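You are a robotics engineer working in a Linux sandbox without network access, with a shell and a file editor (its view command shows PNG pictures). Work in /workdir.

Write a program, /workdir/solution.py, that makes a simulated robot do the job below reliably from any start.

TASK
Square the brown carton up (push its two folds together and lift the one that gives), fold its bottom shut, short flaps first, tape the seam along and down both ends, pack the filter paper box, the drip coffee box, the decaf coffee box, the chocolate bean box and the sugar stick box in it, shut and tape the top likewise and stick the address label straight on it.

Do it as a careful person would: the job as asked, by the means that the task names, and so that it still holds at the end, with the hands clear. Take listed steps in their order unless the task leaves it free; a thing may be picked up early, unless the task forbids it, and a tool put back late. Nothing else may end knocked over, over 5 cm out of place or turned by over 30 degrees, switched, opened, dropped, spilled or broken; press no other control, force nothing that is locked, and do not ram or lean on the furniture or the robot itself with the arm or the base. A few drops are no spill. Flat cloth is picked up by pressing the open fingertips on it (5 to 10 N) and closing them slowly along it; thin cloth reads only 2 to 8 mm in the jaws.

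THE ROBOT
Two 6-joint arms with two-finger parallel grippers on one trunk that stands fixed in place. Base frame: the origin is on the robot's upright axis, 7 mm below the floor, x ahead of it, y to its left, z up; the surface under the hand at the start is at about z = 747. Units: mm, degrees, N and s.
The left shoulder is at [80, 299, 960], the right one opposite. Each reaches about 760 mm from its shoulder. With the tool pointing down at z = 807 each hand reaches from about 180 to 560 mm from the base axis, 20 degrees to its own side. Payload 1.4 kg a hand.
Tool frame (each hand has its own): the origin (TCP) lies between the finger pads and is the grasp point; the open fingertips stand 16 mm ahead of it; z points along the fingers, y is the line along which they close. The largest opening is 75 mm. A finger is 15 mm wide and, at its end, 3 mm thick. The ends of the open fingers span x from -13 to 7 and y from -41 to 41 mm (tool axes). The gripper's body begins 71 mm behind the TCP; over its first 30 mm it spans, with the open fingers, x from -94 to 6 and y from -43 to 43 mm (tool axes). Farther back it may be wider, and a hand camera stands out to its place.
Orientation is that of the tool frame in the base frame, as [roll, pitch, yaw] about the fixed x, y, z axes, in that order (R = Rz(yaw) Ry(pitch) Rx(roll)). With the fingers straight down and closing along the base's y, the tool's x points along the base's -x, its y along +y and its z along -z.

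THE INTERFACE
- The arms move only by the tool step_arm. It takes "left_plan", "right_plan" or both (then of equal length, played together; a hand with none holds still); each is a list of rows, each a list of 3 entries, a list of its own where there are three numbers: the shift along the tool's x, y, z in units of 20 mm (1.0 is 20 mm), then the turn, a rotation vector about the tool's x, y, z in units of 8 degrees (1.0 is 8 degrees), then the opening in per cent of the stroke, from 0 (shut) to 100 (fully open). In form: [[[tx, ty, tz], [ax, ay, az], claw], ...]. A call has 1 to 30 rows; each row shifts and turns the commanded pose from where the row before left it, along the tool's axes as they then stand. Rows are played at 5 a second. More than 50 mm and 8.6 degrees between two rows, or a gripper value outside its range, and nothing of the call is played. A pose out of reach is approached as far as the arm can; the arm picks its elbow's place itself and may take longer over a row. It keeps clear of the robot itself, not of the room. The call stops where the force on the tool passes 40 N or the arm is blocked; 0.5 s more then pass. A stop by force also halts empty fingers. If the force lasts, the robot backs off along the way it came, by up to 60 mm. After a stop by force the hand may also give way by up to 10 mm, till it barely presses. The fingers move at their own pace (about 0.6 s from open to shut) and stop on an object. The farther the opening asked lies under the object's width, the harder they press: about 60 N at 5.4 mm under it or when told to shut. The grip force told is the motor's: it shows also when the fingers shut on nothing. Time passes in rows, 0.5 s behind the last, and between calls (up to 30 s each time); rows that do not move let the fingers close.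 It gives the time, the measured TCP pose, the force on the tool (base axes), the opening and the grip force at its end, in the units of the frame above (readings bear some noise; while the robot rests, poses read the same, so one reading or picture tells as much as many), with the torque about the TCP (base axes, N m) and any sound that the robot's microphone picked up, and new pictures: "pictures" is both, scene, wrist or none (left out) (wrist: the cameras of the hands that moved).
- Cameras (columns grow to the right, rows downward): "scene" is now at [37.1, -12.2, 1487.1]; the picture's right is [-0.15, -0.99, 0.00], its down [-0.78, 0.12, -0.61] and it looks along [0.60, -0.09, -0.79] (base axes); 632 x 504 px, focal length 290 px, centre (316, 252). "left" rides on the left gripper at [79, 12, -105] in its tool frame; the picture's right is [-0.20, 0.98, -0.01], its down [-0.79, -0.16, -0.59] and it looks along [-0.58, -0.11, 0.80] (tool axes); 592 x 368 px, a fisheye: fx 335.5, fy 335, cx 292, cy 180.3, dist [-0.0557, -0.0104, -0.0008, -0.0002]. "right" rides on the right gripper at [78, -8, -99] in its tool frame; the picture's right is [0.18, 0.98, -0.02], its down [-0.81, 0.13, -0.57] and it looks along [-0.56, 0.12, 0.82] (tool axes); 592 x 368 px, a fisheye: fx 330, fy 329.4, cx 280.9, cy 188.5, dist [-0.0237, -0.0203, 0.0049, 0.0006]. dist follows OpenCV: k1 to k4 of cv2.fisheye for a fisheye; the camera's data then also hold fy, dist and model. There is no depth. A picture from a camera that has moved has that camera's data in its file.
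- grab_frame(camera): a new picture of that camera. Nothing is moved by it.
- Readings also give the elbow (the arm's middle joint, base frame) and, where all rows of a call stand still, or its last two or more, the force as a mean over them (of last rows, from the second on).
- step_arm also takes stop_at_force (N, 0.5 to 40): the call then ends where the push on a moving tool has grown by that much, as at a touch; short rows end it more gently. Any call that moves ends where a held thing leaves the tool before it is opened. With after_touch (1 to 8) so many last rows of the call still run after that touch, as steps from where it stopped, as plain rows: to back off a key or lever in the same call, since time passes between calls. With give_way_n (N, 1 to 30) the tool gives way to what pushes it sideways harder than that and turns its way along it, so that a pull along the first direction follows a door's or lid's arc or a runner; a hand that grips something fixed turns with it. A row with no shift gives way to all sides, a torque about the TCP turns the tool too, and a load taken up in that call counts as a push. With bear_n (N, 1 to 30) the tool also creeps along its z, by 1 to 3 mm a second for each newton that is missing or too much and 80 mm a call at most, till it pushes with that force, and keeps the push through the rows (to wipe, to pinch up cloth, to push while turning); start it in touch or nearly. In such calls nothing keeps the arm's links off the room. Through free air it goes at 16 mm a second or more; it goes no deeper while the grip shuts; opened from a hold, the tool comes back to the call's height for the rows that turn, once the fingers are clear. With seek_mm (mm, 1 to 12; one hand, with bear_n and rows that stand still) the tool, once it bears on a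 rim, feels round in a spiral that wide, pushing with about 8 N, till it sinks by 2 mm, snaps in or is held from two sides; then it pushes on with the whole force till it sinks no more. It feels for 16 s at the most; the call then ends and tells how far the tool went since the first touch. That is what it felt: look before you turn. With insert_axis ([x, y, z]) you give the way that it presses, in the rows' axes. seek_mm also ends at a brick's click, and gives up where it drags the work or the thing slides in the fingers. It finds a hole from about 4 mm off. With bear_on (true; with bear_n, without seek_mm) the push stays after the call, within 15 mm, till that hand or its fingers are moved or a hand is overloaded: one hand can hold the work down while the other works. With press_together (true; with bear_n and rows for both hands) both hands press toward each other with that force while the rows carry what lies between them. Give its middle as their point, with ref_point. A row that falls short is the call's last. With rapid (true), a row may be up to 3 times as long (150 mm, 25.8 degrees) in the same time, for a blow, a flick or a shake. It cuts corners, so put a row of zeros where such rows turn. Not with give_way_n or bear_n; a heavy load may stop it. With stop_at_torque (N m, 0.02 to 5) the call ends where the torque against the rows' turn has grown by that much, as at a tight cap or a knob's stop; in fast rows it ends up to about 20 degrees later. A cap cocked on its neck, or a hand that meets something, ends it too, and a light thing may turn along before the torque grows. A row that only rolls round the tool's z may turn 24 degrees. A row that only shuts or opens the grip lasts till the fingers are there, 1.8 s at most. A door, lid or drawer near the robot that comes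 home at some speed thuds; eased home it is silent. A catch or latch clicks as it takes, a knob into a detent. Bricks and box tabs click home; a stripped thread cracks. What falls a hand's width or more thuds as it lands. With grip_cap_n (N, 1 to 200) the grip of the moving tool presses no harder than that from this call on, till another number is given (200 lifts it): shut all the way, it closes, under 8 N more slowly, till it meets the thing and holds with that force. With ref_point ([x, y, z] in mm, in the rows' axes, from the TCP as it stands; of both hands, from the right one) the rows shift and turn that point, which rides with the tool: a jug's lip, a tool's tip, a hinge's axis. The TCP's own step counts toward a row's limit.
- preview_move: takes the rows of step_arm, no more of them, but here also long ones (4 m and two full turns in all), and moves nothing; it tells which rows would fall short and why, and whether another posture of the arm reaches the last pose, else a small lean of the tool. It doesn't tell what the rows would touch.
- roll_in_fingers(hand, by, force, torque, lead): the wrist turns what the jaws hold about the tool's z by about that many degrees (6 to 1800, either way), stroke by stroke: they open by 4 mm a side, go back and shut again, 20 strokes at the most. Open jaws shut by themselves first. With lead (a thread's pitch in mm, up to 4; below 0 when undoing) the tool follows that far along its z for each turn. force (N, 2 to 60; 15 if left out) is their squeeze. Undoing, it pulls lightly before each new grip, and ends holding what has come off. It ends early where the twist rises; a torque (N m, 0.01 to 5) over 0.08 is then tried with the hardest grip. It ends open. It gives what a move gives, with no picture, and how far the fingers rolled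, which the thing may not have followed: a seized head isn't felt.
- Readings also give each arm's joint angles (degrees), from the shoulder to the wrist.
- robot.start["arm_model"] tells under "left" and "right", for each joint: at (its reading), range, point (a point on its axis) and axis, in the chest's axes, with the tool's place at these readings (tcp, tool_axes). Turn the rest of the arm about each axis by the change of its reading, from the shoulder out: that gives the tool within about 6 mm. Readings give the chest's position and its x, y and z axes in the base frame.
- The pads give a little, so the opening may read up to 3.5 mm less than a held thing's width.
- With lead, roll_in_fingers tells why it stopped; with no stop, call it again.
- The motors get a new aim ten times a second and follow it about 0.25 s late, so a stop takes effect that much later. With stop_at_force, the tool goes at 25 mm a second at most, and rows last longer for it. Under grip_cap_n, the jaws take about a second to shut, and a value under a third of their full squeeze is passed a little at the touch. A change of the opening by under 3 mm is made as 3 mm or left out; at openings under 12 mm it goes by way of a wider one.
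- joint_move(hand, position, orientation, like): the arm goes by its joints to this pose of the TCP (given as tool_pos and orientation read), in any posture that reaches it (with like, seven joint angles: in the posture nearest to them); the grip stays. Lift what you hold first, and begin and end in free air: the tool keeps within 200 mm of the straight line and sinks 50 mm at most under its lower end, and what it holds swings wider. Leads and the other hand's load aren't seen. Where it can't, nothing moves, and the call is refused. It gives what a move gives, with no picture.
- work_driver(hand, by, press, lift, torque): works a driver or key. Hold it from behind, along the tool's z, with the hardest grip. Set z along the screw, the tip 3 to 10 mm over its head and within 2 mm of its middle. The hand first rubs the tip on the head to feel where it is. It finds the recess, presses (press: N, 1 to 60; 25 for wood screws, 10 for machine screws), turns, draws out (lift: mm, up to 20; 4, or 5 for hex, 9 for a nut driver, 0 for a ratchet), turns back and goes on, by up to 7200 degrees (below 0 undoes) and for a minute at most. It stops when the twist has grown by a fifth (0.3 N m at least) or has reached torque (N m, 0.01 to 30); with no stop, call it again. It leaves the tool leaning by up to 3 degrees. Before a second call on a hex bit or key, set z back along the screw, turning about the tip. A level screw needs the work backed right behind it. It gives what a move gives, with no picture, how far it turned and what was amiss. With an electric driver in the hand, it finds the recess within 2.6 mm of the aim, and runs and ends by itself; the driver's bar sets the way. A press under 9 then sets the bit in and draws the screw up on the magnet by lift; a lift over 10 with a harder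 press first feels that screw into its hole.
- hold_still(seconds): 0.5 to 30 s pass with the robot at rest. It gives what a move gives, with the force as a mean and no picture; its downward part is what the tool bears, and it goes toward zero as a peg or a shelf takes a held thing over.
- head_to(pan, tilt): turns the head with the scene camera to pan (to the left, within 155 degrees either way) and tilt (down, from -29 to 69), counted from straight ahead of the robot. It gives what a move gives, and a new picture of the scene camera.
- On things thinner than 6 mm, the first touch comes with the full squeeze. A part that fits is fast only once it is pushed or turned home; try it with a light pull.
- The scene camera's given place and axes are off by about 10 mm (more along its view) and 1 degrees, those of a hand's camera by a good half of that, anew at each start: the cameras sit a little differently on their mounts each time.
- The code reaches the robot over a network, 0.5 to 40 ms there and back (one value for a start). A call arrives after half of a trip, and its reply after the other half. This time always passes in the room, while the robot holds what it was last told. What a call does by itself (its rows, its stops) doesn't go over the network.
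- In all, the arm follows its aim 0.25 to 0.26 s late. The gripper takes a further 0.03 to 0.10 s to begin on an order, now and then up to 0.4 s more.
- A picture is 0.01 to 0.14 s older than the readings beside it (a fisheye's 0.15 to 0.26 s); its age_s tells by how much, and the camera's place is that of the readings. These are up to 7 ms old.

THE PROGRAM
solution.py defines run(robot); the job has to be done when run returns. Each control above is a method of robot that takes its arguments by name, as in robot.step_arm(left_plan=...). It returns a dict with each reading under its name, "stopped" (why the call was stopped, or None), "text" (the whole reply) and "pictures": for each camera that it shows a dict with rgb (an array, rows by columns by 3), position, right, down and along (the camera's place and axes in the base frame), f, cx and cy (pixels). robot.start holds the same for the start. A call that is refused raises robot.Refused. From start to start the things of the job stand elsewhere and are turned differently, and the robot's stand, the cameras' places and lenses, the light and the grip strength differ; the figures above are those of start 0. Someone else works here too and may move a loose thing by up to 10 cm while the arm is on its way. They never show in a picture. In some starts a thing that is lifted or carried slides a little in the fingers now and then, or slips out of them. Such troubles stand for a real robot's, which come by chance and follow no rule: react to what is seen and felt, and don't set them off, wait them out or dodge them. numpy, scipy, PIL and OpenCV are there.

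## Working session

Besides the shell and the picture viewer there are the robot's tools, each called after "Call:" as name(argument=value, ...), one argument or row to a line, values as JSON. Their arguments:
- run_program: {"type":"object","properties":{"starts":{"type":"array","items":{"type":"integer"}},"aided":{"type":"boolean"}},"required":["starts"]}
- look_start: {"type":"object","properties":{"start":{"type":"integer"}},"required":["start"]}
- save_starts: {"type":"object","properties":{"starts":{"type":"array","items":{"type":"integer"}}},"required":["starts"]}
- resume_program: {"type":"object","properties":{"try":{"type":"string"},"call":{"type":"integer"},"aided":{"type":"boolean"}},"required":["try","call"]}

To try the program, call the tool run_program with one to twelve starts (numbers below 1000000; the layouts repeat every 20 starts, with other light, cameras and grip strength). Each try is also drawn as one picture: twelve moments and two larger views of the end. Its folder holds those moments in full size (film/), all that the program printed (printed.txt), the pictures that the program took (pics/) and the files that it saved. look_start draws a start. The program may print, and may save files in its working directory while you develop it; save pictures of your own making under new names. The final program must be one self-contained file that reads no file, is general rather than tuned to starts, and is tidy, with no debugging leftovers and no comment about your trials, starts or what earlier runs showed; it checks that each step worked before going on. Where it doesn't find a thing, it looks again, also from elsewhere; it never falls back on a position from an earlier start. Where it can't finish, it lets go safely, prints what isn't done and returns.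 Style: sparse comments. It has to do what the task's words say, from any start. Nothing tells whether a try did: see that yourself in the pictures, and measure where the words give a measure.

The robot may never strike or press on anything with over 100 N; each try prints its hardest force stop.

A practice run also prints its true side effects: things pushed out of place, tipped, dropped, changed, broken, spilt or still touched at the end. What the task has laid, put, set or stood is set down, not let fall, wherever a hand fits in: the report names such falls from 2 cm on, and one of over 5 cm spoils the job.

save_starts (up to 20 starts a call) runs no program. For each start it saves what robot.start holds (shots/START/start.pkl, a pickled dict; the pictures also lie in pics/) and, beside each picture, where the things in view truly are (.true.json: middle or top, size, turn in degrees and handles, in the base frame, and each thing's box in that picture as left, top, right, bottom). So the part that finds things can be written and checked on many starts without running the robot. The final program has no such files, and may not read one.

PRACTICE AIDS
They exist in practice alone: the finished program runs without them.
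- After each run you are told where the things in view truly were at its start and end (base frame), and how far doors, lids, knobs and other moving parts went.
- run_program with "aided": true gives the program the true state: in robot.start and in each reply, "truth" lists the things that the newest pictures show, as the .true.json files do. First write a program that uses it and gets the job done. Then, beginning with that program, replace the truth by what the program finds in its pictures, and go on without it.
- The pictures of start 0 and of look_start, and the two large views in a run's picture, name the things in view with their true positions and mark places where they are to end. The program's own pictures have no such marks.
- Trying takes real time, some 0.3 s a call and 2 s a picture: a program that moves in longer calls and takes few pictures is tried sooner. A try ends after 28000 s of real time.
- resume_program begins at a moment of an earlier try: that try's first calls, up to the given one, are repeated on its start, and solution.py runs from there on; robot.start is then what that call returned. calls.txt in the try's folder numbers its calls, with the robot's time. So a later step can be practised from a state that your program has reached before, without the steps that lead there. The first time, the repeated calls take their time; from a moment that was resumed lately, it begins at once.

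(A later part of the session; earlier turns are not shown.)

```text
truly, parts that move: brown carton back bottom flap turns from 90 (shut) to 0 (open) degrees: 0 at the start, -1.5 to 90.7 on the way, 90.4 at the end; brown carton front bottom flap turns from 90 (shut) to 0 (open) degrees: 0 at the start, -5.3 to 90.6 on the way, 90.5 at the end; brown carton left bottom flap turns from 90 (shut) to 0 (open) degrees: 0 at the start, 0 to 164.2 on the way, 95.3 at the end; brown carton back wall turns from 90 (shut) to 0 (open) degrees: 178 at the start, 45 to 178 on the way, 87.6 at the end; brown carton left wall turns from 90 (shut) to 0 (open) degrees: 2 at the start, 2 to 135 on the way, 92.4 at the end; brown carton back top flap turns from 90 (shut) to 0 (open) degrees: 0 at the start, -0.6 to 1.1 on the way, 0.8 at the end; brown carton front top flap turns from 90 (shut) to 0 (open) degrees: 0 at the start, 0 to 2.1 on the way, -0 at the end; brown carton left top flap turns from 90 (shut) to 0 (open) degrees: 0 at the start, -0.4 to 1.6 on the way, 1.5 at the end
Trouble: the sugar stick box is not where it was.
Trouble: TEST DROP 6.
Trouble: the tape gun is not where it was.
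Trouble: the filter paper box is not where it was.
Trouble: the left hand missed the filter paper box.
Trouble: the left hand missed the filter paper box.
Trouble: the left hand missed the filter paper box.
Trouble: the left hand missed the filter paper box.

start 263: the program ran to its end; ended at 1877 s after 996 calls; force stops 0; side effects: mo gun is still touched; picture: runs/081_start263/film.png
truly, at the start (base frame, mm): filter paper box middle [717.0, 393.0, 760.0], turned -115.0 degrees; brown carton inside top [426.0, 255.0, 825.0], turned -113.0 degrees; drip coffee box middle [608.0, 492.0, 766.0], turned 43.0 degrees; decaf coffee box middle [312.0, 315.0, 766.0], turned -85.0 degrees; chocolate bean box middle [344.0, 473.0, 763.0], turned 62.0 degrees; sugar stick box middle [660.0, 115.0, 761.0], turned 47.0 degrees; address label middle [539.0, -366.0, 821.0], turned -76.0 degrees; brown carton left bottom flap middle [403.0, 303.0, 755.0], turned to 0.0 degrees (shut 90.0, open 0.0); brown carton front bottom flap middle [386.0, 272.0, 748.0], turned to 0.0 degrees (shut 90.0, open 0.0); brown carton left wall middle [481.0, 269.0, 755.0], turned to 2.0 degrees (shut 90.0, open 0.0); brown carton back bottom flap middle [326.0, 135.0, 757.0], turned to 0.0 degrees (shut 90.0, open 0.0); red tape gun middle [467.0, -182.0, 775.0], turned -4.0 degrees; brown carton right bottom flap middle [316.0, 101.0, 751.0], turned to -0.0 degrees (shut 90.0, open 0.0); label feeder middle [571.0, -358.0, 784.0], turned -76.0 degrees; brown carton back wall middle [408.0, 99.0, 757.0], turned to 178.0 degrees (shut 90.0, open 0.0); brown carton left top flap middle [559.0, 236.0, 755.0], turned to 0.0 degrees (shut 90.0, open 0.0)
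truly, at the end (base frame, mm): brown carton middle [553.0, 92.0, 799.0], turned -95.0 degrees; address label middle [539.0, -366.0, 821.0], turned -76.0 degrees; red tape gun middle [654.0, 415.0, 784.0], turned -62.0 degrees; brown carton left wall middle [486.0, 211.0, 799.0], turned to 91.0 degrees (shut 90.0, open 0.0); roast sample tin middle [475.0, -684.0, 777.0], turned -87.0 degrees; brown carton front bottom flap middle [515.0, 95.0, 748.0], turned to 90.0 degrees (shut 90.0, open 0.0); brown carton back bottom flap middle [438.0, 105.0, 748.0], turned to 90.0 degrees (shut 90.0, open 0.0); carton leaflet middle [844.0, 96.0, 879.0], turned -87.0 degrees; label feeder middle [571.0, -358.0, 784.0], turned -76.0 degrees; brown carton back top flap middle [430.0, 106.0, 873.0], turned to 52.6 degrees (shut 90.0, open 0.0); brown carton back wall middle [400.0, 108.0, 799.0], turned to 89.0 degrees (shut 90.0, open 0.0); roast sample tin middle [479.0, -759.0, 777.0], turned -87.0 degrees
truly, parts that move: brown carton left bottom flap turns from 90 (shut) to 0 (open) degrees: 0 at the start, 0 to 165.5 on the way, 89.7 at the end; brown carton front bottom flap turns from 90 (shut) to 0 (open) degrees: 0 at the start, -5 to 90.7 on the way, 90 at the end; brown carton left wall turns from 90 (shut) to 0 (open) degrees: 2 at the start, 2 to 135 on the way, 91 at the end; brown carton back bottom flap turns from 90 (shut) to 0 (open) degrees: 0 at the start, -1.4 to 90.6 on the way, 90 at the end; brown carton right bottom flap turns from 90 (shut) to 0 (open) degrees: -0 at the start, -0 to 169.1 on the way, 89.8 at the end; brown carton back wall turns from 90 (shut) to 0 (open) degrees: 178 at the start, 45 to 178 on the way, 89 at the end; brown carton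 left top flap turns from 90 (shut) to 0 (open) degrees: 0 at the start, 0 to 109.4 on the way, 87.9 at the end; brown carton right wall turns from 90 (shut) to 0 (open) degrees: 2 at the start, 2 to 135 on the way, 91 at the end
Trouble: TEST DROP 7.
Trouble: the tape gun's roller has lost its way on the carton.
Trouble: the tape does not take on the carton.
Trouble: the tape does not take on the carton.
Trouble: stopped in row 4 (left hand): the held thing left the tool; the commanded pose is now the measured one.
Trouble: the tape gun is not where it was.
Trouble: the left hand cannot reach [640. 489. 815.].

start 266: the program ran to its end; ended at 1908 s after 952 calls; force stops 0; side effects: none; picture: runs/081_start266/film.png
truly, at the start (base frame, mm): brown carton middle [364.0, 28.0, 748.0], turned -81.0 degrees; filter paper box middle [612.0, 305.0, 761.0], turned 68.0 degrees; brown carton inside top [320.0, 21.0, 825.0], turned -81.0 degrees; drip coffee box middle [251.0, 254.0, 767.0], turned 71.0 degrees; decaf coffee box middle [486.0, 280.0, 767.0], turned 80.0 degrees; chocolate bean box middle [557.0, -51.0, 764.0], turned -75.0 degrees; sugar stick box middle [367.0, 349.0, 762.0], turned -88.0 degrees; address label middle [323.0, -442.0, 822.0], turned -118.0 degrees; label feeder middle [352.0, -458.0, 784.0], turned -118.0 degrees; red tape gun middle [397.0, -282.0, 776.0], turned -10.0 degrees; slate coaster middle [382.0, 660.0, 751.0], turned 44.0 degrees; brown carton right bottom flap middle [308.0, -168.0, 751.0], turned to -0.0 degrees (shut 90.0, open 0.0); brown carton back bottom flap middle [299.0, -134.0, 757.0], turned to 0.0 degrees (shut 90.0, open 0.0); brown carton right wall middle [392.0, -156.0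, 751.0], turned to 2.0 degrees (shut 90.0, open 0.0); brown carton back wall middle [387.0, -121.0, 757.0], turned to 178.0 degrees (shut 90.0, open 0.0); roast sample tin middle [327.0, -772.0, 778.0], turned -91.0 degrees
truly, at the end (base frame, mm): address label middle [323.0, -442.0, 822.0], turned -118.0 degrees; label feeder middle [352.0, -458.0, 784.0], turned -118.0 degrees; red tape gun middle [400.0, -282.0, 776.0], turned -9.0 degrees; roast sample tin middle [327.0, -772.0, 778.0], turned -91.0 degrees; riser knob middle [417.0, -769.0, 756.0], turned -91.0 degrees; roast sample tin middle [326.0, -847.0, 778.0], turned -91.0 degrees
truly, parts that move: brown carton right bottom flap turns from 90 (shut) to 0 (open) degrees: -0 at the start, -0 to 168.2 on the way, 89.8 at the end; brown carton back bottom flap turns from 90 (shut) to 0 (open) degrees: 0 at the start, 0 to 90.7 on the way, 90.1 at the end; brown carton right wall turns from 90 (shut) to 0 (open) degrees: 2 at the start, 2 to 130.7 on the way, 91.2 at the end; brown carton back wall turns from 90 (shut) to 0 (open) degrees: 178 at the start, 49.3 to 178 on the way, 88.8 at the end; brown carton left wall turns from 90 (shut) to 0 (open) degrees: 2 at the start, 2 to 130.7 on the way, 91.2 at the end; brown carton left top flap turns from 90 (shut) to 0 (open) degrees: 0 at the start, 0 to 108.5 on the way, 88 at the end; brown carton left bottom flap turns from 90 (shut) to 0 (open) degrees: 0 at the start, 0 to 167.1 on the way, 90 at the end; brown carton front top flap turns from 90 (shut) to 0 (open) degrees: 0 at the start, -0.2 to 90.3 on the way, 51.6 at the end
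Trouble: TEST DROP 2.
Trouble: the tape gun is not where it was.
Trouble: stopped in row 7 (left hand): the held thing left the tool; the commanded pose is now the measured one.
Trouble: the sugar stick box is not where it was.
Trouble: TEST DROP 5.
Trouble: the tape gun is not where it was.
Trouble: the left hand missed the tape gun's handle.
Trouble: the tape gun is not where it was.
Trouble: the left hand missed the tape gun's handle.

start 267: the program ran to its end; ended at 692 s after 355 calls; force stops 0; side effects: none; picture: runs/081_start267/film.png
truly, at the start (base frame, mm): filter paper box middle [432.0, 443.0, 759.0], turned 11.0 degrees; brown carton inside top [394.0, 93.0, 824.0], turned -117.0 degrees; drip coffee box middle [262.0, 181.0, 765.0], turned 91.0 degrees; decaf coffee box middle [448.0, 300.0, 765.0], turned -42.0 degrees; chocolate bean box middle [318.0, 423.0, 762.0], turned -76.0 degrees; sugar stick box middle [617.0, 412.0, 760.0], turned -6.0 degrees; address label middle [315.0, -454.0, 820.0], turned -100.0 degrees; label feeder middle [348.0, -460.0, 783.0], turned -100.0 degrees; red tape gun middle [456.0, -293.0, 774.0], turned -24.0 degrees; brown carton left bottom flap middle [374.0, 143.0, 754.0], turned to 0.0 degrees (shut 90.0, open 0.0); brown carton front bottom flap middle [354.0, 114.0, 747.0], turned to 0.0 degrees (shut 90.0, open 0.0); brown carton left wall middle [449.0, 104.0, 754.0], turned to 2.0 degrees (shut 90.0, open 0.0); brown carton right top flap middle [424.0, -130.0, 750.0], turned to -0.0 degrees (shut 90.0, open 0.0); brown carton right wall middle [348.0, -92.0, 750.0], turned to 2.0 degrees (shut 90.0, open 0.0); brown carton back top flap middle [443.0, -101.0, 756.0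], turned to 0.0 degrees (shut 90.0, open 0.0); brown carton back bottom flap middle [286.0, -19.0, 756.0], turned to 0.0 degrees (shut 90.0, open 0.0)
truly, at the end (base frame, mm): address label middle [315.0, -454.0, 820.0], turned -100.0 degrees; red tape gun middle [284.0, 593.0, 795.0], turned -55.0 degrees; label feeder middle [348.0, -460.0, 783.0], turned -100.0 degrees; slate coaster middle [383.0, 688.0, 749.0], turned 25.0 degrees; roast sample tin middle [379.0, -760.0, 776.0], turned -90.0 degrees; roast sample tin middle [379.0, -835.0, 776.0], turned -90.0 degrees; riser knob middle [469.0, -756.0, 754.0], turned -90.0 degrees
truly, parts that move: brown carton left bottom flap turns from 90 (shut) to 0 (open) degrees: 0 at the start, 0 to 166.4 on the way, 98.8 at the end; brown carton front bottom flap turns from 90 (shut) to 0 (open) degrees: 0 at the start, -4.4 to 90.6 on the way, 52.3 at the end; brown carton left wall turns from 90 (shut) to 0 (open) degrees: 2 at the start, 2 to 108.4 on the way, 92.4 at the end; brown carton right top flap turns from 90 (shut) to 0 (open) degrees: -0 at the start, -0 to 0.1 on the way, 0.1 at the end; brown carton right wall turns from 90 (shut) to 0 (open) degrees: 2 at the start, 2 to 135 on the way, 89.8 at the end; brown carton back top flap turns from 90 (shut) to 0 (open) degrees: 0 at the start, -0.7 to 1.4 on the way, -0 at the end; brown carton back bottom flap turns from 90 (shut) to 0 (open) degrees: 0 at the start, -1.4 to 90.6 on the way, 52.3 at the end; brown carton back wall turns from 90 (shut) to 0 (open) degrees: 178 at the start, 45 to 178 on the way, 90.2 at the end
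Trouble: TEST DROP 3.
Trouble: the tape gun is not where it was.
Trouble: the tape gun is nowhere to be seen.
Trouble: the tape gun is nowhere to be seen.
Trouble: the tape gun is nowhere to be seen.
Trouble: the tape gun is nowhere to be seen.

start 270: the program ran to its end; ended at 939 s after 443 calls; force stops 0; side effects: none; picture: runs/081_start270/film.png
truly, at the start (base frame, mm): brown carton middle [391.0, 27.0, 742.0], turned -94.0 degrees; filter paper box middle [277.0, 240.0, 754.0], turned 21.0 degrees; brown carton inside top [347.0, 30.0, 819.0], turned -94.0 degrees; drip coffee box middle [318.0, 398.0, 760.0], turned 101.0 degrees; decaf coffee box middle [520.0, 273.0, 760.0], turned -7.0 degrees; chocolate bean box middle [475.0, 165.0, 757.0], turned -22.0 degrees; sugar stick box middle [514.0, 363.0, 755.0], turned 55.0 degrees; address label middle [320.0, -512.0, 815.0], turned -88.0 degrees; brown carton back bottom flap middle [291.0, -116.0, 751.0], turned to 0.0 degrees (shut 90.0, open 0.0); brown carton front bottom flap middle [303.0, 34.0, 742.0], turned to 0.0 degrees (shut 90.0, open 0.0); brown carton back wall middle [380.0, -123.0, 751.0], turned to 178.0 degrees (shut 90.0, open 0.0); brown carton left bottom flap middle [309.0, 68.0, 749.0], turned to 0.0 degrees (shut 90.0, open 0.0); brown carton left wall middle [394.0, 62.0, 749.0], turned to 2.0 degrees (shut 90.0, open 0.0); brown carton back top flap middle [469.0, -129.0, 751.0], turned to 0.0 degrees (shut 90.0, open 0.0); brown carton front top flap middle [480.0, 20.0, 742.0], turned to 0.0 degrees (shut 90.0, open 0.0); brown carton left top flap middle [479.0, 55.0, 749.0], turned to 0.0 degrees (shut 90.0, open 0.0)
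truly, at the end (base frame, mm): address label middle [320.0, -512.0, 815.0], turned -88.0 degrees; label feeder middle [353.0, -510.0, 778.0], turned -88.0 degrees; red tape gun middle [379.0, -296.0, 769.0], turned -1.0 degrees; roast sample tin middle [231.0, -794.0, 771.0], turned -96.0 degrees; riser knob middle [321.0, -800.0, 749.0], turned -96.0 degrees; riser post middle [404.0, -816.0, 802.0], turned -96.0 degrees; roast sample tin middle [223.0, -869.0, 771.0], turned -96.0 degrees
truly, parts that move: brown carton back bottom flap turns from 90 (shut) to 0 (open) degrees: 0 at the start, -1.5 to 90.6 on the way, 90.5 at the end; brown carton front bottom flap turns from 90 (shut) to 0 (open) degrees: 0 at the start, -1.8 to 90.6 on the way, 90.6 at the end; brown carton back wall turns from 90 (shut) to 0 (open) degrees: 178 at the start, 45 to 178 on the way, 87.8 at the end; brown carton left bottom flap turns from 90 (shut) to 0 (open) degrees: 0 at the start, 0 to 162.2 on the way, 96.3 at the end; brown carton left wall turns from 90 (shut) to 0 (open) degrees: 2 at the start, 2 to 135 on the way, 92.4 at the end; brown carton back top flap turns from 90 (shut) to 0 (open) degrees: 0 at the start, 0 to 1.1 on the way, 1.1 at the end; brown carton front top flap turns from 90 (shut) to 0 (open) degrees: 0 at the start, 0 to 2 on the way, 0.7 at the end; brown carton left top flap turns from 90 (shut) to 0 (open) degrees: 0 at the start, 0 to 1.4 on the way, 1.4 at the end
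Trouble: TEST DROP 6.
Trouble: the tape gun is not where it was.
Trouble: the right hand missed the tape gun's handle.
Trouble: the tape gun is not where it was.
Trouble: the right hand missed the tape gun's handle.

start 274: the program ran to its end; ended at 1023 s after 579 calls; force stops 0; side effects: none; picture: runs/081_start274/film.png
truly, at the start (base frame, mm): filter paper box middle [623.0, 397.0, 751.0], turned -27.0 degrees; brown carton inside top [477.0, 124.0, 816.0], turned -91.0 degrees; drip coffee box middle [528.0, 298.0, 757.0], turned -19.0 degrees; decaf coffee box middle [510.0, 453.0, 757.0], turned -164.0 degrees; chocolate bean box middle [700.0, 189.0, 754.0], turned 25.0 degrees; sugar stick box middle [405.0, 401.0, 752.0], turned 147.0 degrees; address label middle [482.0, -361.0, 812.0], turned -91.0 degrees; brown carton back bottom flap middle [431.0, -25.0, 748.0], turned to 0.0 degrees (shut 90.0, open 0.0); brown carton right bottom flap middle [434.0, -60.0, 742.0], turned to -0.0 degrees (shut 90.0, open 0.0); brown carton front bottom flap middle [433.0, 125.0, 739.0], turned to 0.0 degrees (shut 90.0, open 0.0); brown carton left bottom flap middle [438.0, 160.0, 746.0], turned to 0.0 degrees (shut 90.0, open 0.0); brown carton back wall middle [519.0, -26.0, 748.0], turned to 178.0 degrees (shut 90.0, open 0.0); brown carton left wall middle [523.0, 159.0, 746.0], turned to 2.0 degrees (shut 90.0, open 0.0); brown carton back top flap middle [608.0, -28.0, 748.0], turned to 0.0 degrees (shut 90.0, open 0.0); brown carton front top flap middle [611.0, 122.0, 739.0], turned to 0.0 degrees (shut 90.0, open 0.0); red tape gun middle [553.0, -222.0, 766.0], turned 9.0 degrees
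truly, at the end (base frame, mm): filter paper box middle [623.0, 397.0, 751.0], turned -27.0 degrees; brown carton inside top [475.0, 249.0, 908.0], turned -100.0 degrees; address label middle [482.0, -361.0, 812.0], turned -91.0 degrees; red tape gun middle [635.0, 30.0, 765.0], turned -123.0 degrees; brown carton right wall middle [456.0, 138.0, 864.0], turned to 89.7 degrees (shut 90.0, open 0.0); brown carton right top flap middle [455.0, 138.0, 779.0], turned to -0.5 degrees (shut 90.0, open 0.0); brown carton back wall middle [550.0, 235.0, 863.0], turned to 90.3 degrees (shut 90.0, open 0.0); brown carton back top flap middle [545.0, 236.0, 775.0], turned to 7.9 degrees (shut 90.0, open 0.0); brown carton right bottom flap middle [462.0, 176.0, 904.0], turned to 98.9 degrees (shut 90.0, open 0.0); brown carton back bottom flap middle [513.0, 242.0, 914.0], turned to 90.3 degrees (shut 90.0, open 0.0); carton leaflet middle [879.0, 42.0, 870.0], turned -91.0 degrees; brown carton left top flap middle [493.0, 358.0, 779.0], turned to 1.6 degrees (shut 90.0, open 0.0); label feeder middle [515.0, -361.0, 775.0], turned -91.0 degrees; roast sample tin middle [473.0, -700.0, 768.0], turned -91.0 degrees; roast sample tin middle [471.0, -775.0, 768.0], turned -91.0 degrees
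truly, parts that move: brown carton back bottom flap turns from 90 (shut) to 0 (open) degrees: 0 at the start, -1.5 to 90.9 on the way, 90.3 at the end; brown carton right bottom flap turns from 90 (shut) to 0 (open) degrees: -0 at the start, -0 to 166.9 on the way, 98.9 at the end; brown carton front bottom flap turns from 90 (shut) to 0 (open) degrees: 0 at the start, -1 to 90.9 on the way, 90.3 at the end; brown carton left bottom flap turns from 90 (shut) to 0 (open) degrees: 0 at the start, 0 to 126.4 on the way, 90 at the end; brown carton back wall turns from 90 (shut) to 0 (open) degrees: 178 at the start, 45 to 178 on the way, 90.3 at the end; brown carton left wall turns from 90 (shut) to 0 (open) degrees: 2 at the start, 2 to 135 on the way, 90.1 at the end; brown carton back top flap turns from 90 (shut) to 0 (open) degrees: 0 at the start, 0 to 17.4 on the way, 7.9 at the end; brown carton front top flap turns from 90 (shut) to 0 (open) degrees: 0 at the start, -13.5 to 1.8 on the way, -0.7 at the end
Trouble: the long flaps do not fold.
Trouble: stopped in row 7 (right hand): the held thing left the tool; the commanded pose is now the measured one.
Trouble: the tape does not take on the carton.
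Trouble: TEST DROP 2.
Trouble: the tape gun is not where it was.
Trouble: the tape gun is not where it was.
Trouble: the tape gun is not where it was.
```

```bash
cd /workdir && ls && wc -l src/*.py exp/common.py exp/drop.py && ls -d */081* 2>/dev/null | head -20; cat lg
```

```text
L
__pycache__
an1.py
an10.py
an11.py
an12.py
an13.py
an14.py
an2.py
an3.py
an4.py
an5.py
an6.py
an7.py
an8.py
an9.py
ba.py
ba2.py
ba3.py
cal
ck
crop.py
cst.py
dbg.py
dbg2.py
dev.py
dry.py
dryall.sh
dsum
ed.py
evc.py
evg.py
exp
gd.sh
lay.py
lf
lg
mk.sh
mkseen.py
mont.py
mv.py
old
pics
pv.py
recal.py
runs
sfm.py
shots
solution.py
src
start0
t.py
t1.py
t2.py
t3.py
tl
tsee.py
v
vw.py
   329 src/boxes.py
   192 src/calib.py
    51 src/cam.py
   262 src/fold.py
   148 src/kin.py
   207 src/label.py
   123 src/main.py
    95 src/move.py
   230 src/plan.py
   228 src/rig.py
   464 src/see.py
   287 src/tape.py
   111 src/things.py
   148 exp/common.py
    21 exp/drop.py
  2896 total
runs/081_start19
runs/081_start220
runs/081_start233
runs/081_start241
runs/081_start248
runs/081_start262
runs/081_start263
runs/081_start266
runs/081_start267
runs/081_start270
runs/081_start274
runs/081_start5
#!/bin/bash
# lg run start [fromstep] [tostep] ; T=1 shows tape lines
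f=/workdir/runs/$1_start$2/log.txt; [ $1 = d ] && f=/tmp/dry_start$2/log.txt
awk -v a=${3:-1} -v b=${4:-99} '/^STEP/{s=$2} s>=a&&s<=b' $f | { [ -n "$T" ] && cat || grep -v '^>'; } | grep -vE '^(flap |  fist|calib|\{.left)' | sed -E 's/ +/ /g; s/\[ /[/g; s/ \]/]/g; s/\. / /g; s/\.\]/]/g; s/-0([] ])/0\1/g; s/ (coffee|paper|bean|stick) box//g; s/; the commanded pose is now the measured one//; s/<genexpr>:[0-9]+ //; s/ tilt (0|90) *$//' | cut -c1-${W:-150}
```

```bash
cd /workdir && cat src/boxes.py
```

```text
# Across, along and above the table, in the carton: one at its left end, two side by side at its right, two on top.
SLOTS = dict(zip(BOXES, ((0, 53, 7), (-15, -55, 7), (17, -55, 7), (0, 45, 35), (14, -50, 47))))
# Where each had best wait on the table, so that there is room for all.
WAITING = dict(zip(BOXES, ((355, 340), (485, 340), (475, 445), (345, 440), (600, 380))))
SQUEEZE = dict(zip(BOXES, (11, 20, 20, 20, 20)))
WEIGHTS = dict(zip(BOXES, (0.5, 2, 2, 1.5, 1.2)))


def box_grip(size, along, pitch, flip=0):
    return pose((0, 0, 0), rz(180 * (flip > 0))) @ pose((along, 0, max(21 - size[2] / 2, size[2] / 2 - 13)), ry(-pitch) @ DOWN)


def packed_block(carton, name):
    x, y, z = SLOTS[name]
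    return Block(carton.place @ pose((-48 if name == "drip coffee box" else x, y, z + BOXES[name][2] / 2), rz(90)), BOXES[name])


def way_in(carton, name, roll, side_mid, shift, lean_mid, lean_top):
    """Poses of a box from above the carton down to its slot."""
    (x, y, z), size = SLOTS[name], BOXES[name]
    z += size[2] / 2 + size[1] / 2 * abs(math.sin(math.radians(roll)))
    top = HIGH + FLAP + 28 + size[2] / 2
    marks, keys = (z + 15, (z + top) / 2, top), np.transpose([(x, y, roll), (side_mid, y + shift, lean_mid), (0, y + shift, lean_top)])
    steps = [[np.interp(h, marks, key) for key in keys] + [h] for h in np.r_[np.linspace(top, z + 15, 7), z]]
    return [carton.place @ pose((x, y, h), ry(-lean) @ rz(-90)) for x, y, lean, h in steps]


def packing_plan(cell, carton, name, reach=lambda along, pitch: np.inf):
    size, balls = BOXES[name], hand_balls(BOXES[name][1] + 4)
    packed = [packed_block(carton, n) for n in list(BOXES)[:list(BOXES).index(name)]]
    solids, shaft = Solids(carton.shaft() + packed + cell.blocks["table"]), Solids(carton.shaft())
    corners = Block(np.eye(4), size).balls(200)

    def score(v):
        value, grip = reach(*v[:2]), box_grip(size, *v[:2])
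        for B, slack, mouth in zip(way_in(carton, name, *v[2:])[::-1], (6, 6, 4, 2, 0, 0, 0, 0), (9, 9, 6, 3, 0, -3, -3, 0)):
            if value > -40:
                value = min(value, ease("left", B @ grip, balls, solids) + slack, shaft.room(moved(B, corners)) + mouth)
        return value - abs(v[2]) / 8 - abs(v[0]) * WEIGHTS[name] / 30

    x, end = SLOTS[name][0], size[0] / 2 - 11
    seeds = [(along, pitch, 0, x / 2, -SLOTS[name][1] / 7, 0, 10) for along, pitch in ((10, 42), (-25, 15), (end, -6))]
    value, v = search(score, (-end, -25, -16, -30, -15, -15, -15), (end, 48, 16, 30, 15, 15, 30), 14, 100, seeds)
    return value, v[:2], way_in(carton, name, *v[2:])


def canted(B, size, roll):
    """A box tipped on one long edge, as it is held when the hand leans to the side."""
    return B @ pose((0, 0, (np.abs(rx(roll)[2]) @ size - size[2]) / 2), rx(roll))


def grasp_ease(cell, hand, name, more=()):
    """A measure of how well the hand gets at this box when it lies at B."""
    size, solids = cell.blocks[name][0].size, Solids(cell.solids(name, "table").blocks + list(more))
    balls = hand_balls(size[1] + 18)

    def measure(B, along, pitch, flip, roll=0):
        T = canted(B, size, roll) @ box_grip(size, along, pitch, flip)
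        value = ease(hand, T, balls, solids)
        return (value if value < -100 else min(value, ease(hand, raised(T, 50), balls, solids))) - abs(roll) / 4

    return measure


GRASPS = (-26, -25, -1, -12), (26, 48, 1, 12)


def best_grasp(measure, B):
    return search(lambda v: measure(B, *v), *GRASPS, 12, 80)


def take_box(cell, hand, name, along, pitch, flip, roll=0):
    B, size = cell.blocks[name][0].T, cell.blocks[name][0].size
    grip = box_grip(size, along, pitch, flip)
    cell.travel(hand, raised(canted(B, size, roll) @ grip, 50), size[1] + 20)
    cell.settle(hand)
    seen = confirm_box(cell, hand, name)
    T = cell.taken_at = best_of([canted(blend(seen, B, s), size, roll) @ grip for s in (0, 0.5, 1)],
                                lambda A: min(solve_arm(hand, raised(A, z))[1] for z in (0, 50)), -1)
    cell.move({hand: [raised(T, 40), raised(T, 2)]}, speed=50)
    cell.dry_width = size[1]
    cell.grip(hand, 0, grip_cap_n=SQUEEZE[name])
    cell.felt.clear()
    if abs(cell.opening(hand) - size[1]) > 5:
        cell.felt[name] = cell.opening(hand)
        let_go(cell, hand, size[1] + 20)
        raise Trouble("the %s hand missed the %s" % (hand, name))
    del cell.blocks[name]
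    cell.hold(hand, name, Block(inv(grip), size).balls(), WEIGHTS[name], inv(grip)[:3, 3])
    cell.go(hand, raised(T, 50), speed=60)
    bstate(cell, name, cell.at(hand) @ inv(grip), hand)


def let_go(cell, hand, width, way=UP):
    cell.hold(hand)
    cell.grip(hand, width)
    clear = pose(35 * way) @ cell.aim(hand)
    cell.move({hand: [clear, raised(clear, 50 - 35 * way[2])]}, speed=80, grip_cap_n=200)


def put_back(cell, hand):
    cell.travel(hand, raised(cell.taken_at, 50), speed=150)
    cell.go(hand, cell.taken_at, speed=40, dwell=1)
    let_go(cell, hand, cell.opening(hand) + 18)


def sure_ease(measure, B, grasp):
    """How well the left hand gets at a box, should it lie a little farther off."""
    return min(measure(pose(d * unit((B[:3, 3] - foot("left")) * (1, 1, 0))) @ B, *grasp) for d in (0, 15))


def shifting_plan(cell, name, zone, hand, later):
    """How this hand can set a box down flat and clear of the zone, at a place that rates well by later."""
    B, size = cell.blocks[name][0].T, cell.blocks[name][0].size
    measure, others, toppled = grasp_ease(cell, hand, name), cell.solids(name, "table"), size[2] > BOXES[name][2]

    def place(v):
        return raised(spot(cell, *v[-3:]), size[2] / 2)

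    def laid(v):
        return canted(place(v), size, v[5] + toppled * math.copysign(54, v[5]))

    def fit(v):
        outline = Block(place(v), size + (0, toppled * size[2], 0)).balls(25)
        room = min(12, others.room(outline) - 12, zone.room(outline) + 8, (cell.inland(outline).min() - 5) / 2)
        return min(room, later(place(v))) if room > -15 else room - 200

    def room(v):
        value = min(measure(B, *v[:4]) + 6, fit(v))
        if value < -90:
            return value
        above = Solids(cell.blocks["table"]).room(moved(laid(v) @ box_grip(size, *v[:2], v[4]), hand_balls(size[1] + 18)))
        return min(value, measure(laid(v), *v[:2], v[4]) - abs(v[5]) / 4, above + 20)

    def astray(v):
        return np.linalg.norm(np.subtract(v[-3:-1], WAITING[name])) ** 0.5 / 2

    value, first = best_grasp(measure, B)
    if value < -3:
        return value, None
    spots = [WAITING[name], *itertools.product(range(240, 640, 50), range(140, 640, 50))]
    spots = [(*at, yaw) for at in spots for yaw in range(-100, 101, 25)]
    seeds = [np.r_[first, flip, 0, s] for s in sorted(spots, key=lambda s: astray(s) - fit(s))[:60] for flip in (-1, 1)]
    v = search(lambda v: room(v) - astray(v), GRASPS[0] + (-1, -8, 200, 100, -130), GRASPS[1] + (1, 8, 660, 640, 130), 10, 0, seeds)[1]
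    return room(v), (hand, v[:4], laid(v), box_grip(size, *v[:2], v[4]), v[-3:])


def shift_box(cell, name, zone):
    """Sets a box where the left hand can take it as packing needs, or else at least better than now."""
    carton, zone, box = Carton(spot(cell, *BENCH), 3), Solids(zone), cell.blocks[name][0]
    measure, size = grasp_ease(cell, "left", name, [carton.block]), box.size
    may_stay = zone.room(box.balls(25)) > -8 and size[2] == BOXES[name][2]
    for i, grasp in enumerate((packing_plan(cell, carton, name)[1], (0, 12), (-15, 40))):
        if i and may_stay and max(measure(box.T, *grasp, flip) for flip in (-1, 1)) > 3:
            return False
        plans = [shifting_plan(cell, name, zone, hand, lambda B: sure_ease(measure, B, (*grasp, 0))) for hand in HANDS]
        value, plan = max(plans, key=lambda p: p[0])
        if value >= 3:
            break
    else:
        return False
    hand, grasp, laid, grip, place = plan
    note('shift', name, hand, i, round(value), grasp.round(), place.round())
    take_box(cell, hand, name, *grasp)
    cell.travel(hand, raised(laid @ grip, 50), speed=150)
    cell.go(hand, laid @ grip, speed=40, dwell=1)
    let_go(cell, hand, size[1] + 18, laid[:3, 2])
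    cell.blocks[name] = [lying(cell, place, BOXES[name])]
    bstate(cell, name, cell.blocks[name][0].T)
    return True


def pushed(block, point, normal, length):
    """Where a box slides to when a smooth finger pushes square onto its side at this point."""
    B, spread = block.T, np.sum(block.size[:2] ** 2) / 4.5
    finger, step = apply(B, point), -length / 8 * B[:3, :3] @ normal
    for i in range(8):
        n = B[:3, :3] @ normal
        lever = np.cross(finger + i * step - B[:3, 3], n)[2]
        turn = step @ n / (spread + lever ** 2)
        B = pose(B[:3, 3] + turn * spread * n, rz(math.degrees(turn * lever)) @ B[:3, :3])
        yield B


def fetch_box(cell, name):
    """Hooks a box that is out of reach, or hemmed in, and draws it to a better place."""
    block, fist = cell.blocks[name][0], hand_balls(0)
    outline, own = Block(np.eye(4), block.size).balls(25), Solids([block])
    solids, others = cell.solids(name), cell.solids(name, "table")
    tight, bearing = min(10, others.room(moved(block.T, outline)) - 2), math.degrees(math.atan2(*(block.T[:3, 3] - foot("left"))[1::-1]))

    def worth(B):
        way = B[:2, 3] - foot("left")[:2]
        far, reach = np.linalg.norm(way), min(545 + 140 * abs(unit(way) @ B[:2, 0]), 665)
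        return -max(far - reach, 260 - far, 0) - max(far - 640, 0) - max(far - 520, 0) / 4 + 2 * min(others.room(moved(B, outline)) - 25, 0)

    def stroke(v):
        face, R = rz(90 * int(v[0])), rz(bearing) @ slant(*v[2:])
        point = face @ (np.abs(face.T @ block.size) * (0.5, 0.6 * (v[0] % 1 - 0.5), 0.5))
        touch = tip(apply(block.T, point) - 12 * R[:, 2] / R[2, 2], R)
        return [pose(s * block.T[:3, :3] @ face[:, 0]) @ touch for s in (24, 4 - v[1])], list(pushed(block, point, face[:, 0], v[1]))

    def score(v):
        (first, last), places = stroke(v)
        clear = min([0, own.room(moved(first, fist)) - 4]
                    + [ease("left", raised(T, z), fist, solids) - 2 for T in (first, last) for z in (0, 30)])
        if clear < -90:
            return 10 * clear
        clear = min([clear, cell.inland(moved(places[-1], outline)).min() - 10] + [others.room(moved(B, outline)) - tight for B in places])
        return 10 * clear + worth(places[-1]) - v[1] / 10 - v[3] / 20 - max(gap(block.T, places[-1])[1] - 25, 0)

    seeds = list(itertools.product(np.arange(0.25, 4, 0.5), [30], (-20, 0, 20), (20, 45, 58), (-90, 90)))
    value, v = search(score, (0, 5, -50, 5, -125), (3.999, 60, 50, 66, 125), samples=200, seeds=seeds)
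    (first, last), places = stroke(v)
    note('fetch', name, round(worth(block.T)), round(value), v.round(1), places[-1][:2, 3].round(), round(heading(places[-1])))
    if value < worth(block.T) + 3:
        return False
    cell.travel("left", raised(first, 30), 0)
    cell.settle("left")
    confirm_box(cell, "left", name)
    back = blend(last, first, 12 / (20 + v[1]))
    cell.move({"left": [first, Goal(last, push=WEIGHTS[name] * unit(last[:3, 3] - first[:3, 3]) / 2), back, raised(back, 35)]}, speed=40)
    cell.blocks[name] = [Block(places[-1], block.size)]
    bstate(cell, name, places[-1])
    return True


def clear_boxes(cell, zone, urgent=None):
    """Moves the boxes out of the zone, and those that the standing carton would put out of reach."""
    standing = [Carton(spot(cell, *BENCH), 3).block]

    def in_the_way(name, zone):
        return Solids(zone).room(cell.blocks[name][0].balls(25)) < -8

    def awkward(name):
        return best_grasp(grasp_ease(cell, "left", name, standing), cell.blocks[name][0].T)[0] < 3

    for _ in range(16):
        see_boxes(cell)
        waiting = sorted((n for n in BOXES if in_the_way(n, zone) or awkward(n)), key=lambda n: cell.blocks[n][0].T[0, 3])
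        stuck = [n for n in waiting if not urgent or in_the_way(n, urgent)]
        if not any(shift_box(cell, n, zone) for n in waiting) and not any(fetch_box(cell, n) for n in stuck):
            break
    note('left', [(n[:5], in_the_way(n, zone)) for n in waiting])


def backstop(cell, y, beside):
    """The right fist against the carton's near wall, clear of the left hand at these poses, and the pose before it."""
    fist, solids, body = hand_balls(0), cell.solids("carton"), Solids([cell.carton.block])

    def poses(v):
        return [cell.carton.place @ tip((-WIDE / 2 - off, y, 60), slant(*v)) for off in (3, 28)]

    def score(v):
        apart = [cell.apart({"left": Goal(L), "right": Goal(poses(v)[0])}) for L in beside]
        return min(10 * body.room(moved(poses(v)[0], fist[8:])), *apart, *(ease("right", T, fist, solids) for T in poses(v)))

    value, v = search(score, (10, 40, -180), (70, 85, 180), 25, 60)
    note('stop', round(value), v)
    return poses(v)


def shove_box(cell, name):
    """Pushes a packed box against the near wall, to make room beside it, while the other hand keeps the carton from sliding."""
    carton, (x, y, z), size = cell.carton, SLOTS[name], BOXES[name]
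    fist, solids = hand_balls(0), Solids(carton.shaft())
    first, last = x + size[1] / 2 + 16, size[1] + BOARD + 3 - WIDE / 2

    def way(v):
        marks = (first, z + size[2] + 14, 3), (first, z + 18, 3), (last, z + 14, -v[1]), (last + 12, z + size[2] + 14, -v[1] / 2)
        return [carton.place @ tip((a, y + v[2], h), ry(-lean) @ rz(-90) @ ry(-v[0]) @ DOWN) for a, h, lean in marks]

    value, v = search(lambda v: min([12] + [ease("left", T, fist, solids) for T in way(v)]) - abs(v[2]) / 2 - abs(v[1] - 10) / 4,
                      (0, 0, -5), (50, 14, 15), 11.5, 60)
    note('shove', round(value), v)
    over, down, home, back = way(v)
    stop, before = backstop(cell, y, (over, home))
    cell.travel("right", before, 0)
    cell.go("right", stop, speed=40)
    cell.move({"left": [over, down]}, speed=40)
    show(cell, 'down'); bstate(cell, name, carton.place)
    across = carton.place[:3, 0]
    for force in (2.5, 4, 5.5):
        cell.move({"left": Goal(home, push=-force * across), "right": Goal(stop, push=(force - 1) * across)}, speed=40, dwell=2)
        show(cell, 'shoved'); bstate(cell, name, carton.place)
        if across @ (cell.at("left") - home - cell.at("right") + stop)[:3, 3] < 4:
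            break
    cell.move({"left": [home, back], "right": stop}, speed=40)
    cell.go("right", before, speed=60)
    cell.rest("right")


def pack_box(cell, name):
    best = packing_plan(cell, cell.carton, name)[0]
    for attempt in range(6):
        see_boxes(cell)
        if name in cell.packed:
            return
        B, measure = cell.blocks[name][0].T, grasp_ease(cell, "left", name)
        value, grasp, way = packing_plan(cell, cell.carton, name, lambda *g: 2 + max(measure(B, *g, flip) for flip in (-1, 1)))
        note('pack', name, round(best), grasp, round(value))
        ready = cell.blocks[name][0].size[2] == BOXES[name][2] and value > min(best - 2.5, 7) - attempt / 2
        if ready or attempt == 5 or not (shift_box(cell, name, []) or fetch_box(cell, name)):
            break
    if value < -8:
        raise Trouble("the %s does not lie so that it can be packed" % name)
    take_box(cell, "left", name, *grasp, max((-1, 1), key=lambda flip: measure(B, *grasp, flip)))
    way = [B @ box_grip(BOXES[name], *grasp) for B in way]
    cell.travel("left", way[0], speed=150)
    cell.settle("left")
    confirm_carton(cell)
    cell.move({"left": way[1:]}, speed=50, dwell=1)
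    show(cell, 'in', 'left')
    if cell.at("left")[2, 3] > way[-1][2, 3] + 12:
        cell.move({"left": way[-2::-1]}, speed=70)
        raise Trouble("the %s does not go down into its place" % name)
    cell.hold("left")
    cell.packed.append(name)
    cell.grip("left", BOXES[name][1] + 8)
    if name == "drip coffee box":
        cell.move({"left": way[-2:-5:-1]}, speed=70)
        cell.grip("left", 0, grip_cap_n=200)
        bstate(cell, name, cell.carton.place)
        shove_box(cell, name)
        way = way[:-2]
    cell.move({"left": way[-2::-1]}, speed=70, grip_cap_n=200)
    bstate(cell, name, cell.carton.place)
```

```bash
cd /workdir && W=200 ./lg 081 233 7 7 | head -60; echo; W=200 ./lg 081 262 7 7 | head -40
```

```text
STEP 7 pack the boxes call 652 t 1286 13:45 cpu 208
carton@653 3 [458 132] 0 off [-1 0] 0 shear 0 [2 2] err [1 2] 0
pack filter 6 [39 -3.7] -3
shift filter left 0 12 [-26 30 0 0] [355 340 25]
 hover [0 0] -1 1.0
 filte [-2 1 -3] 0
 filte [-4 0 -1] 0
pack filter 6 [39 -8.3] 6
 hover [0 0] 0 1.0
 filte [0 1 -3] -1
 !call 680 stopped in row 23 (left hand): the held thing left the tool; the commanded pose is now the heard: thud
TROUBLE stopped in row 23 (left hand): the held thing left the tool pack_boxes:2649 pack_box:2379 travel:840 move:383
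carton@687 3 [458 132] 0 off [0 0] 0 shear 0 [1 2] err [1 2] 0
pack filter 6 [39 -0.4] -9
shift filter left 0 12 [-19 39 1 6] [448 538 -72]
 hover [-25 -12] -48 0.93
TROUBLE the filter is not where it was pack_boxes:2649 pack_box:2373 shift_box:2234 take_box:2147
carton@695 3 [458 132] -1 off [0 0] 0 shear 0 [1 2] err [1 2] -1
pack filter 6 [39 -0.2] -9
shift filter left 0 12 [-19 39 1 6] [448 538 -72]
 hover [-28 -11] -48 0.92
TROUBLE the left hand missed the filter pack_boxes:2649 pack_box:2373 shift_box:2234 take_box:2157
carton@707 3 [458 132] -1 off [0 0] 0 shear 0 [1 2] err [1 2] -1
pack filter 6 [39 -0.4] -9
shift filter left 0 12 [-25 34 1 11] [449 536 -72]
 hover [-38 -7] -49 0.89
TROUBLE the left hand missed the filter pack_boxes:2649 pack_box:2373 shift_box:2234 take_box:2157
carton@718 3 [458 132] 0 off [0 0] 0 shear 0 [1 2] err [1 2] 0
pack filter 6 [39 -0.4] -9
shift filter left 0 12 [-15 15 1 11] [448 538 -67]
 hover [-27 -20] -14 0.99
TROUBLE the left hand missed the filter pack_boxes:2649 pack_box:2373 shift_box:2234 take_box:2157
GAVE UP

STEP 7 pack the boxes call 433 t 854 13:34 cpu 122
carton@434 3 [458 132] -1 off [0 0] 0 shear 0 [4 3] err [0 4] 0
pack filter 6 [39 11.6] -31
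shift filter left 0 9 [24 21 0 4] [339 325 41]
 hover [-19 23] -20 0.38
TROUBLE the filter is not where it was pack_boxes:2649 pack_box:2373 shift_box:2234 take_box:2147
carton@442 3 [457 133] -2 off [-1 0] 0 shear 0 [4 3] err [-1 4] -1
pack filter 6 [39 11.7] -31
shift filter left 0 9 [26 25 0 5] [335 322 35]
 hover [-21 16] 14 0.82
TROUBLE the left hand missed the filter pack_boxes:2649 pack_box:2373 shift_box:2234 take_box:2157
carton@452 3 [457 132] -1 off [0 0] 0 shear 0 [3 2] err [-1 4] 0
pack filter 6 [39 11.6] -31
shift filter left 0 9 [24 21 0 5] [335 322 34]
 hover [-19 16] 13 0.38
TROUBLE the left hand missed the filter pack_boxes:2649 pack_box:2373 shift_box:2234 take_box:2157
carton@464 3 [457 132] -1 off [0 0] 0 shear 0 [3 2] err [-1 4] 0
pack filter 6 [39 11.7] -31
shift filter left 0 9 [24 21 0 5] [335 322 34]
 hover [-16 23] -22 0.54
TROUBLE the left hand missed the filter pack_boxes:2649 pack_box:2373 shift_box:2234 take_box:2157
carton@476 3 [457 132] -1 off [0 0] 0 shear 0 [3 2] err [-1 4] 0
pack filter 6 [39 11.6] -31
shift filter left 0 9 [24 19 0 6] [333 320 32]
 hover [-15 23] -21 0.45
TROUBLE the left hand missed the filter pack_boxes:2649 pack_box:2373 shift_box:2234 take_box:2157
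GAVE UP
```

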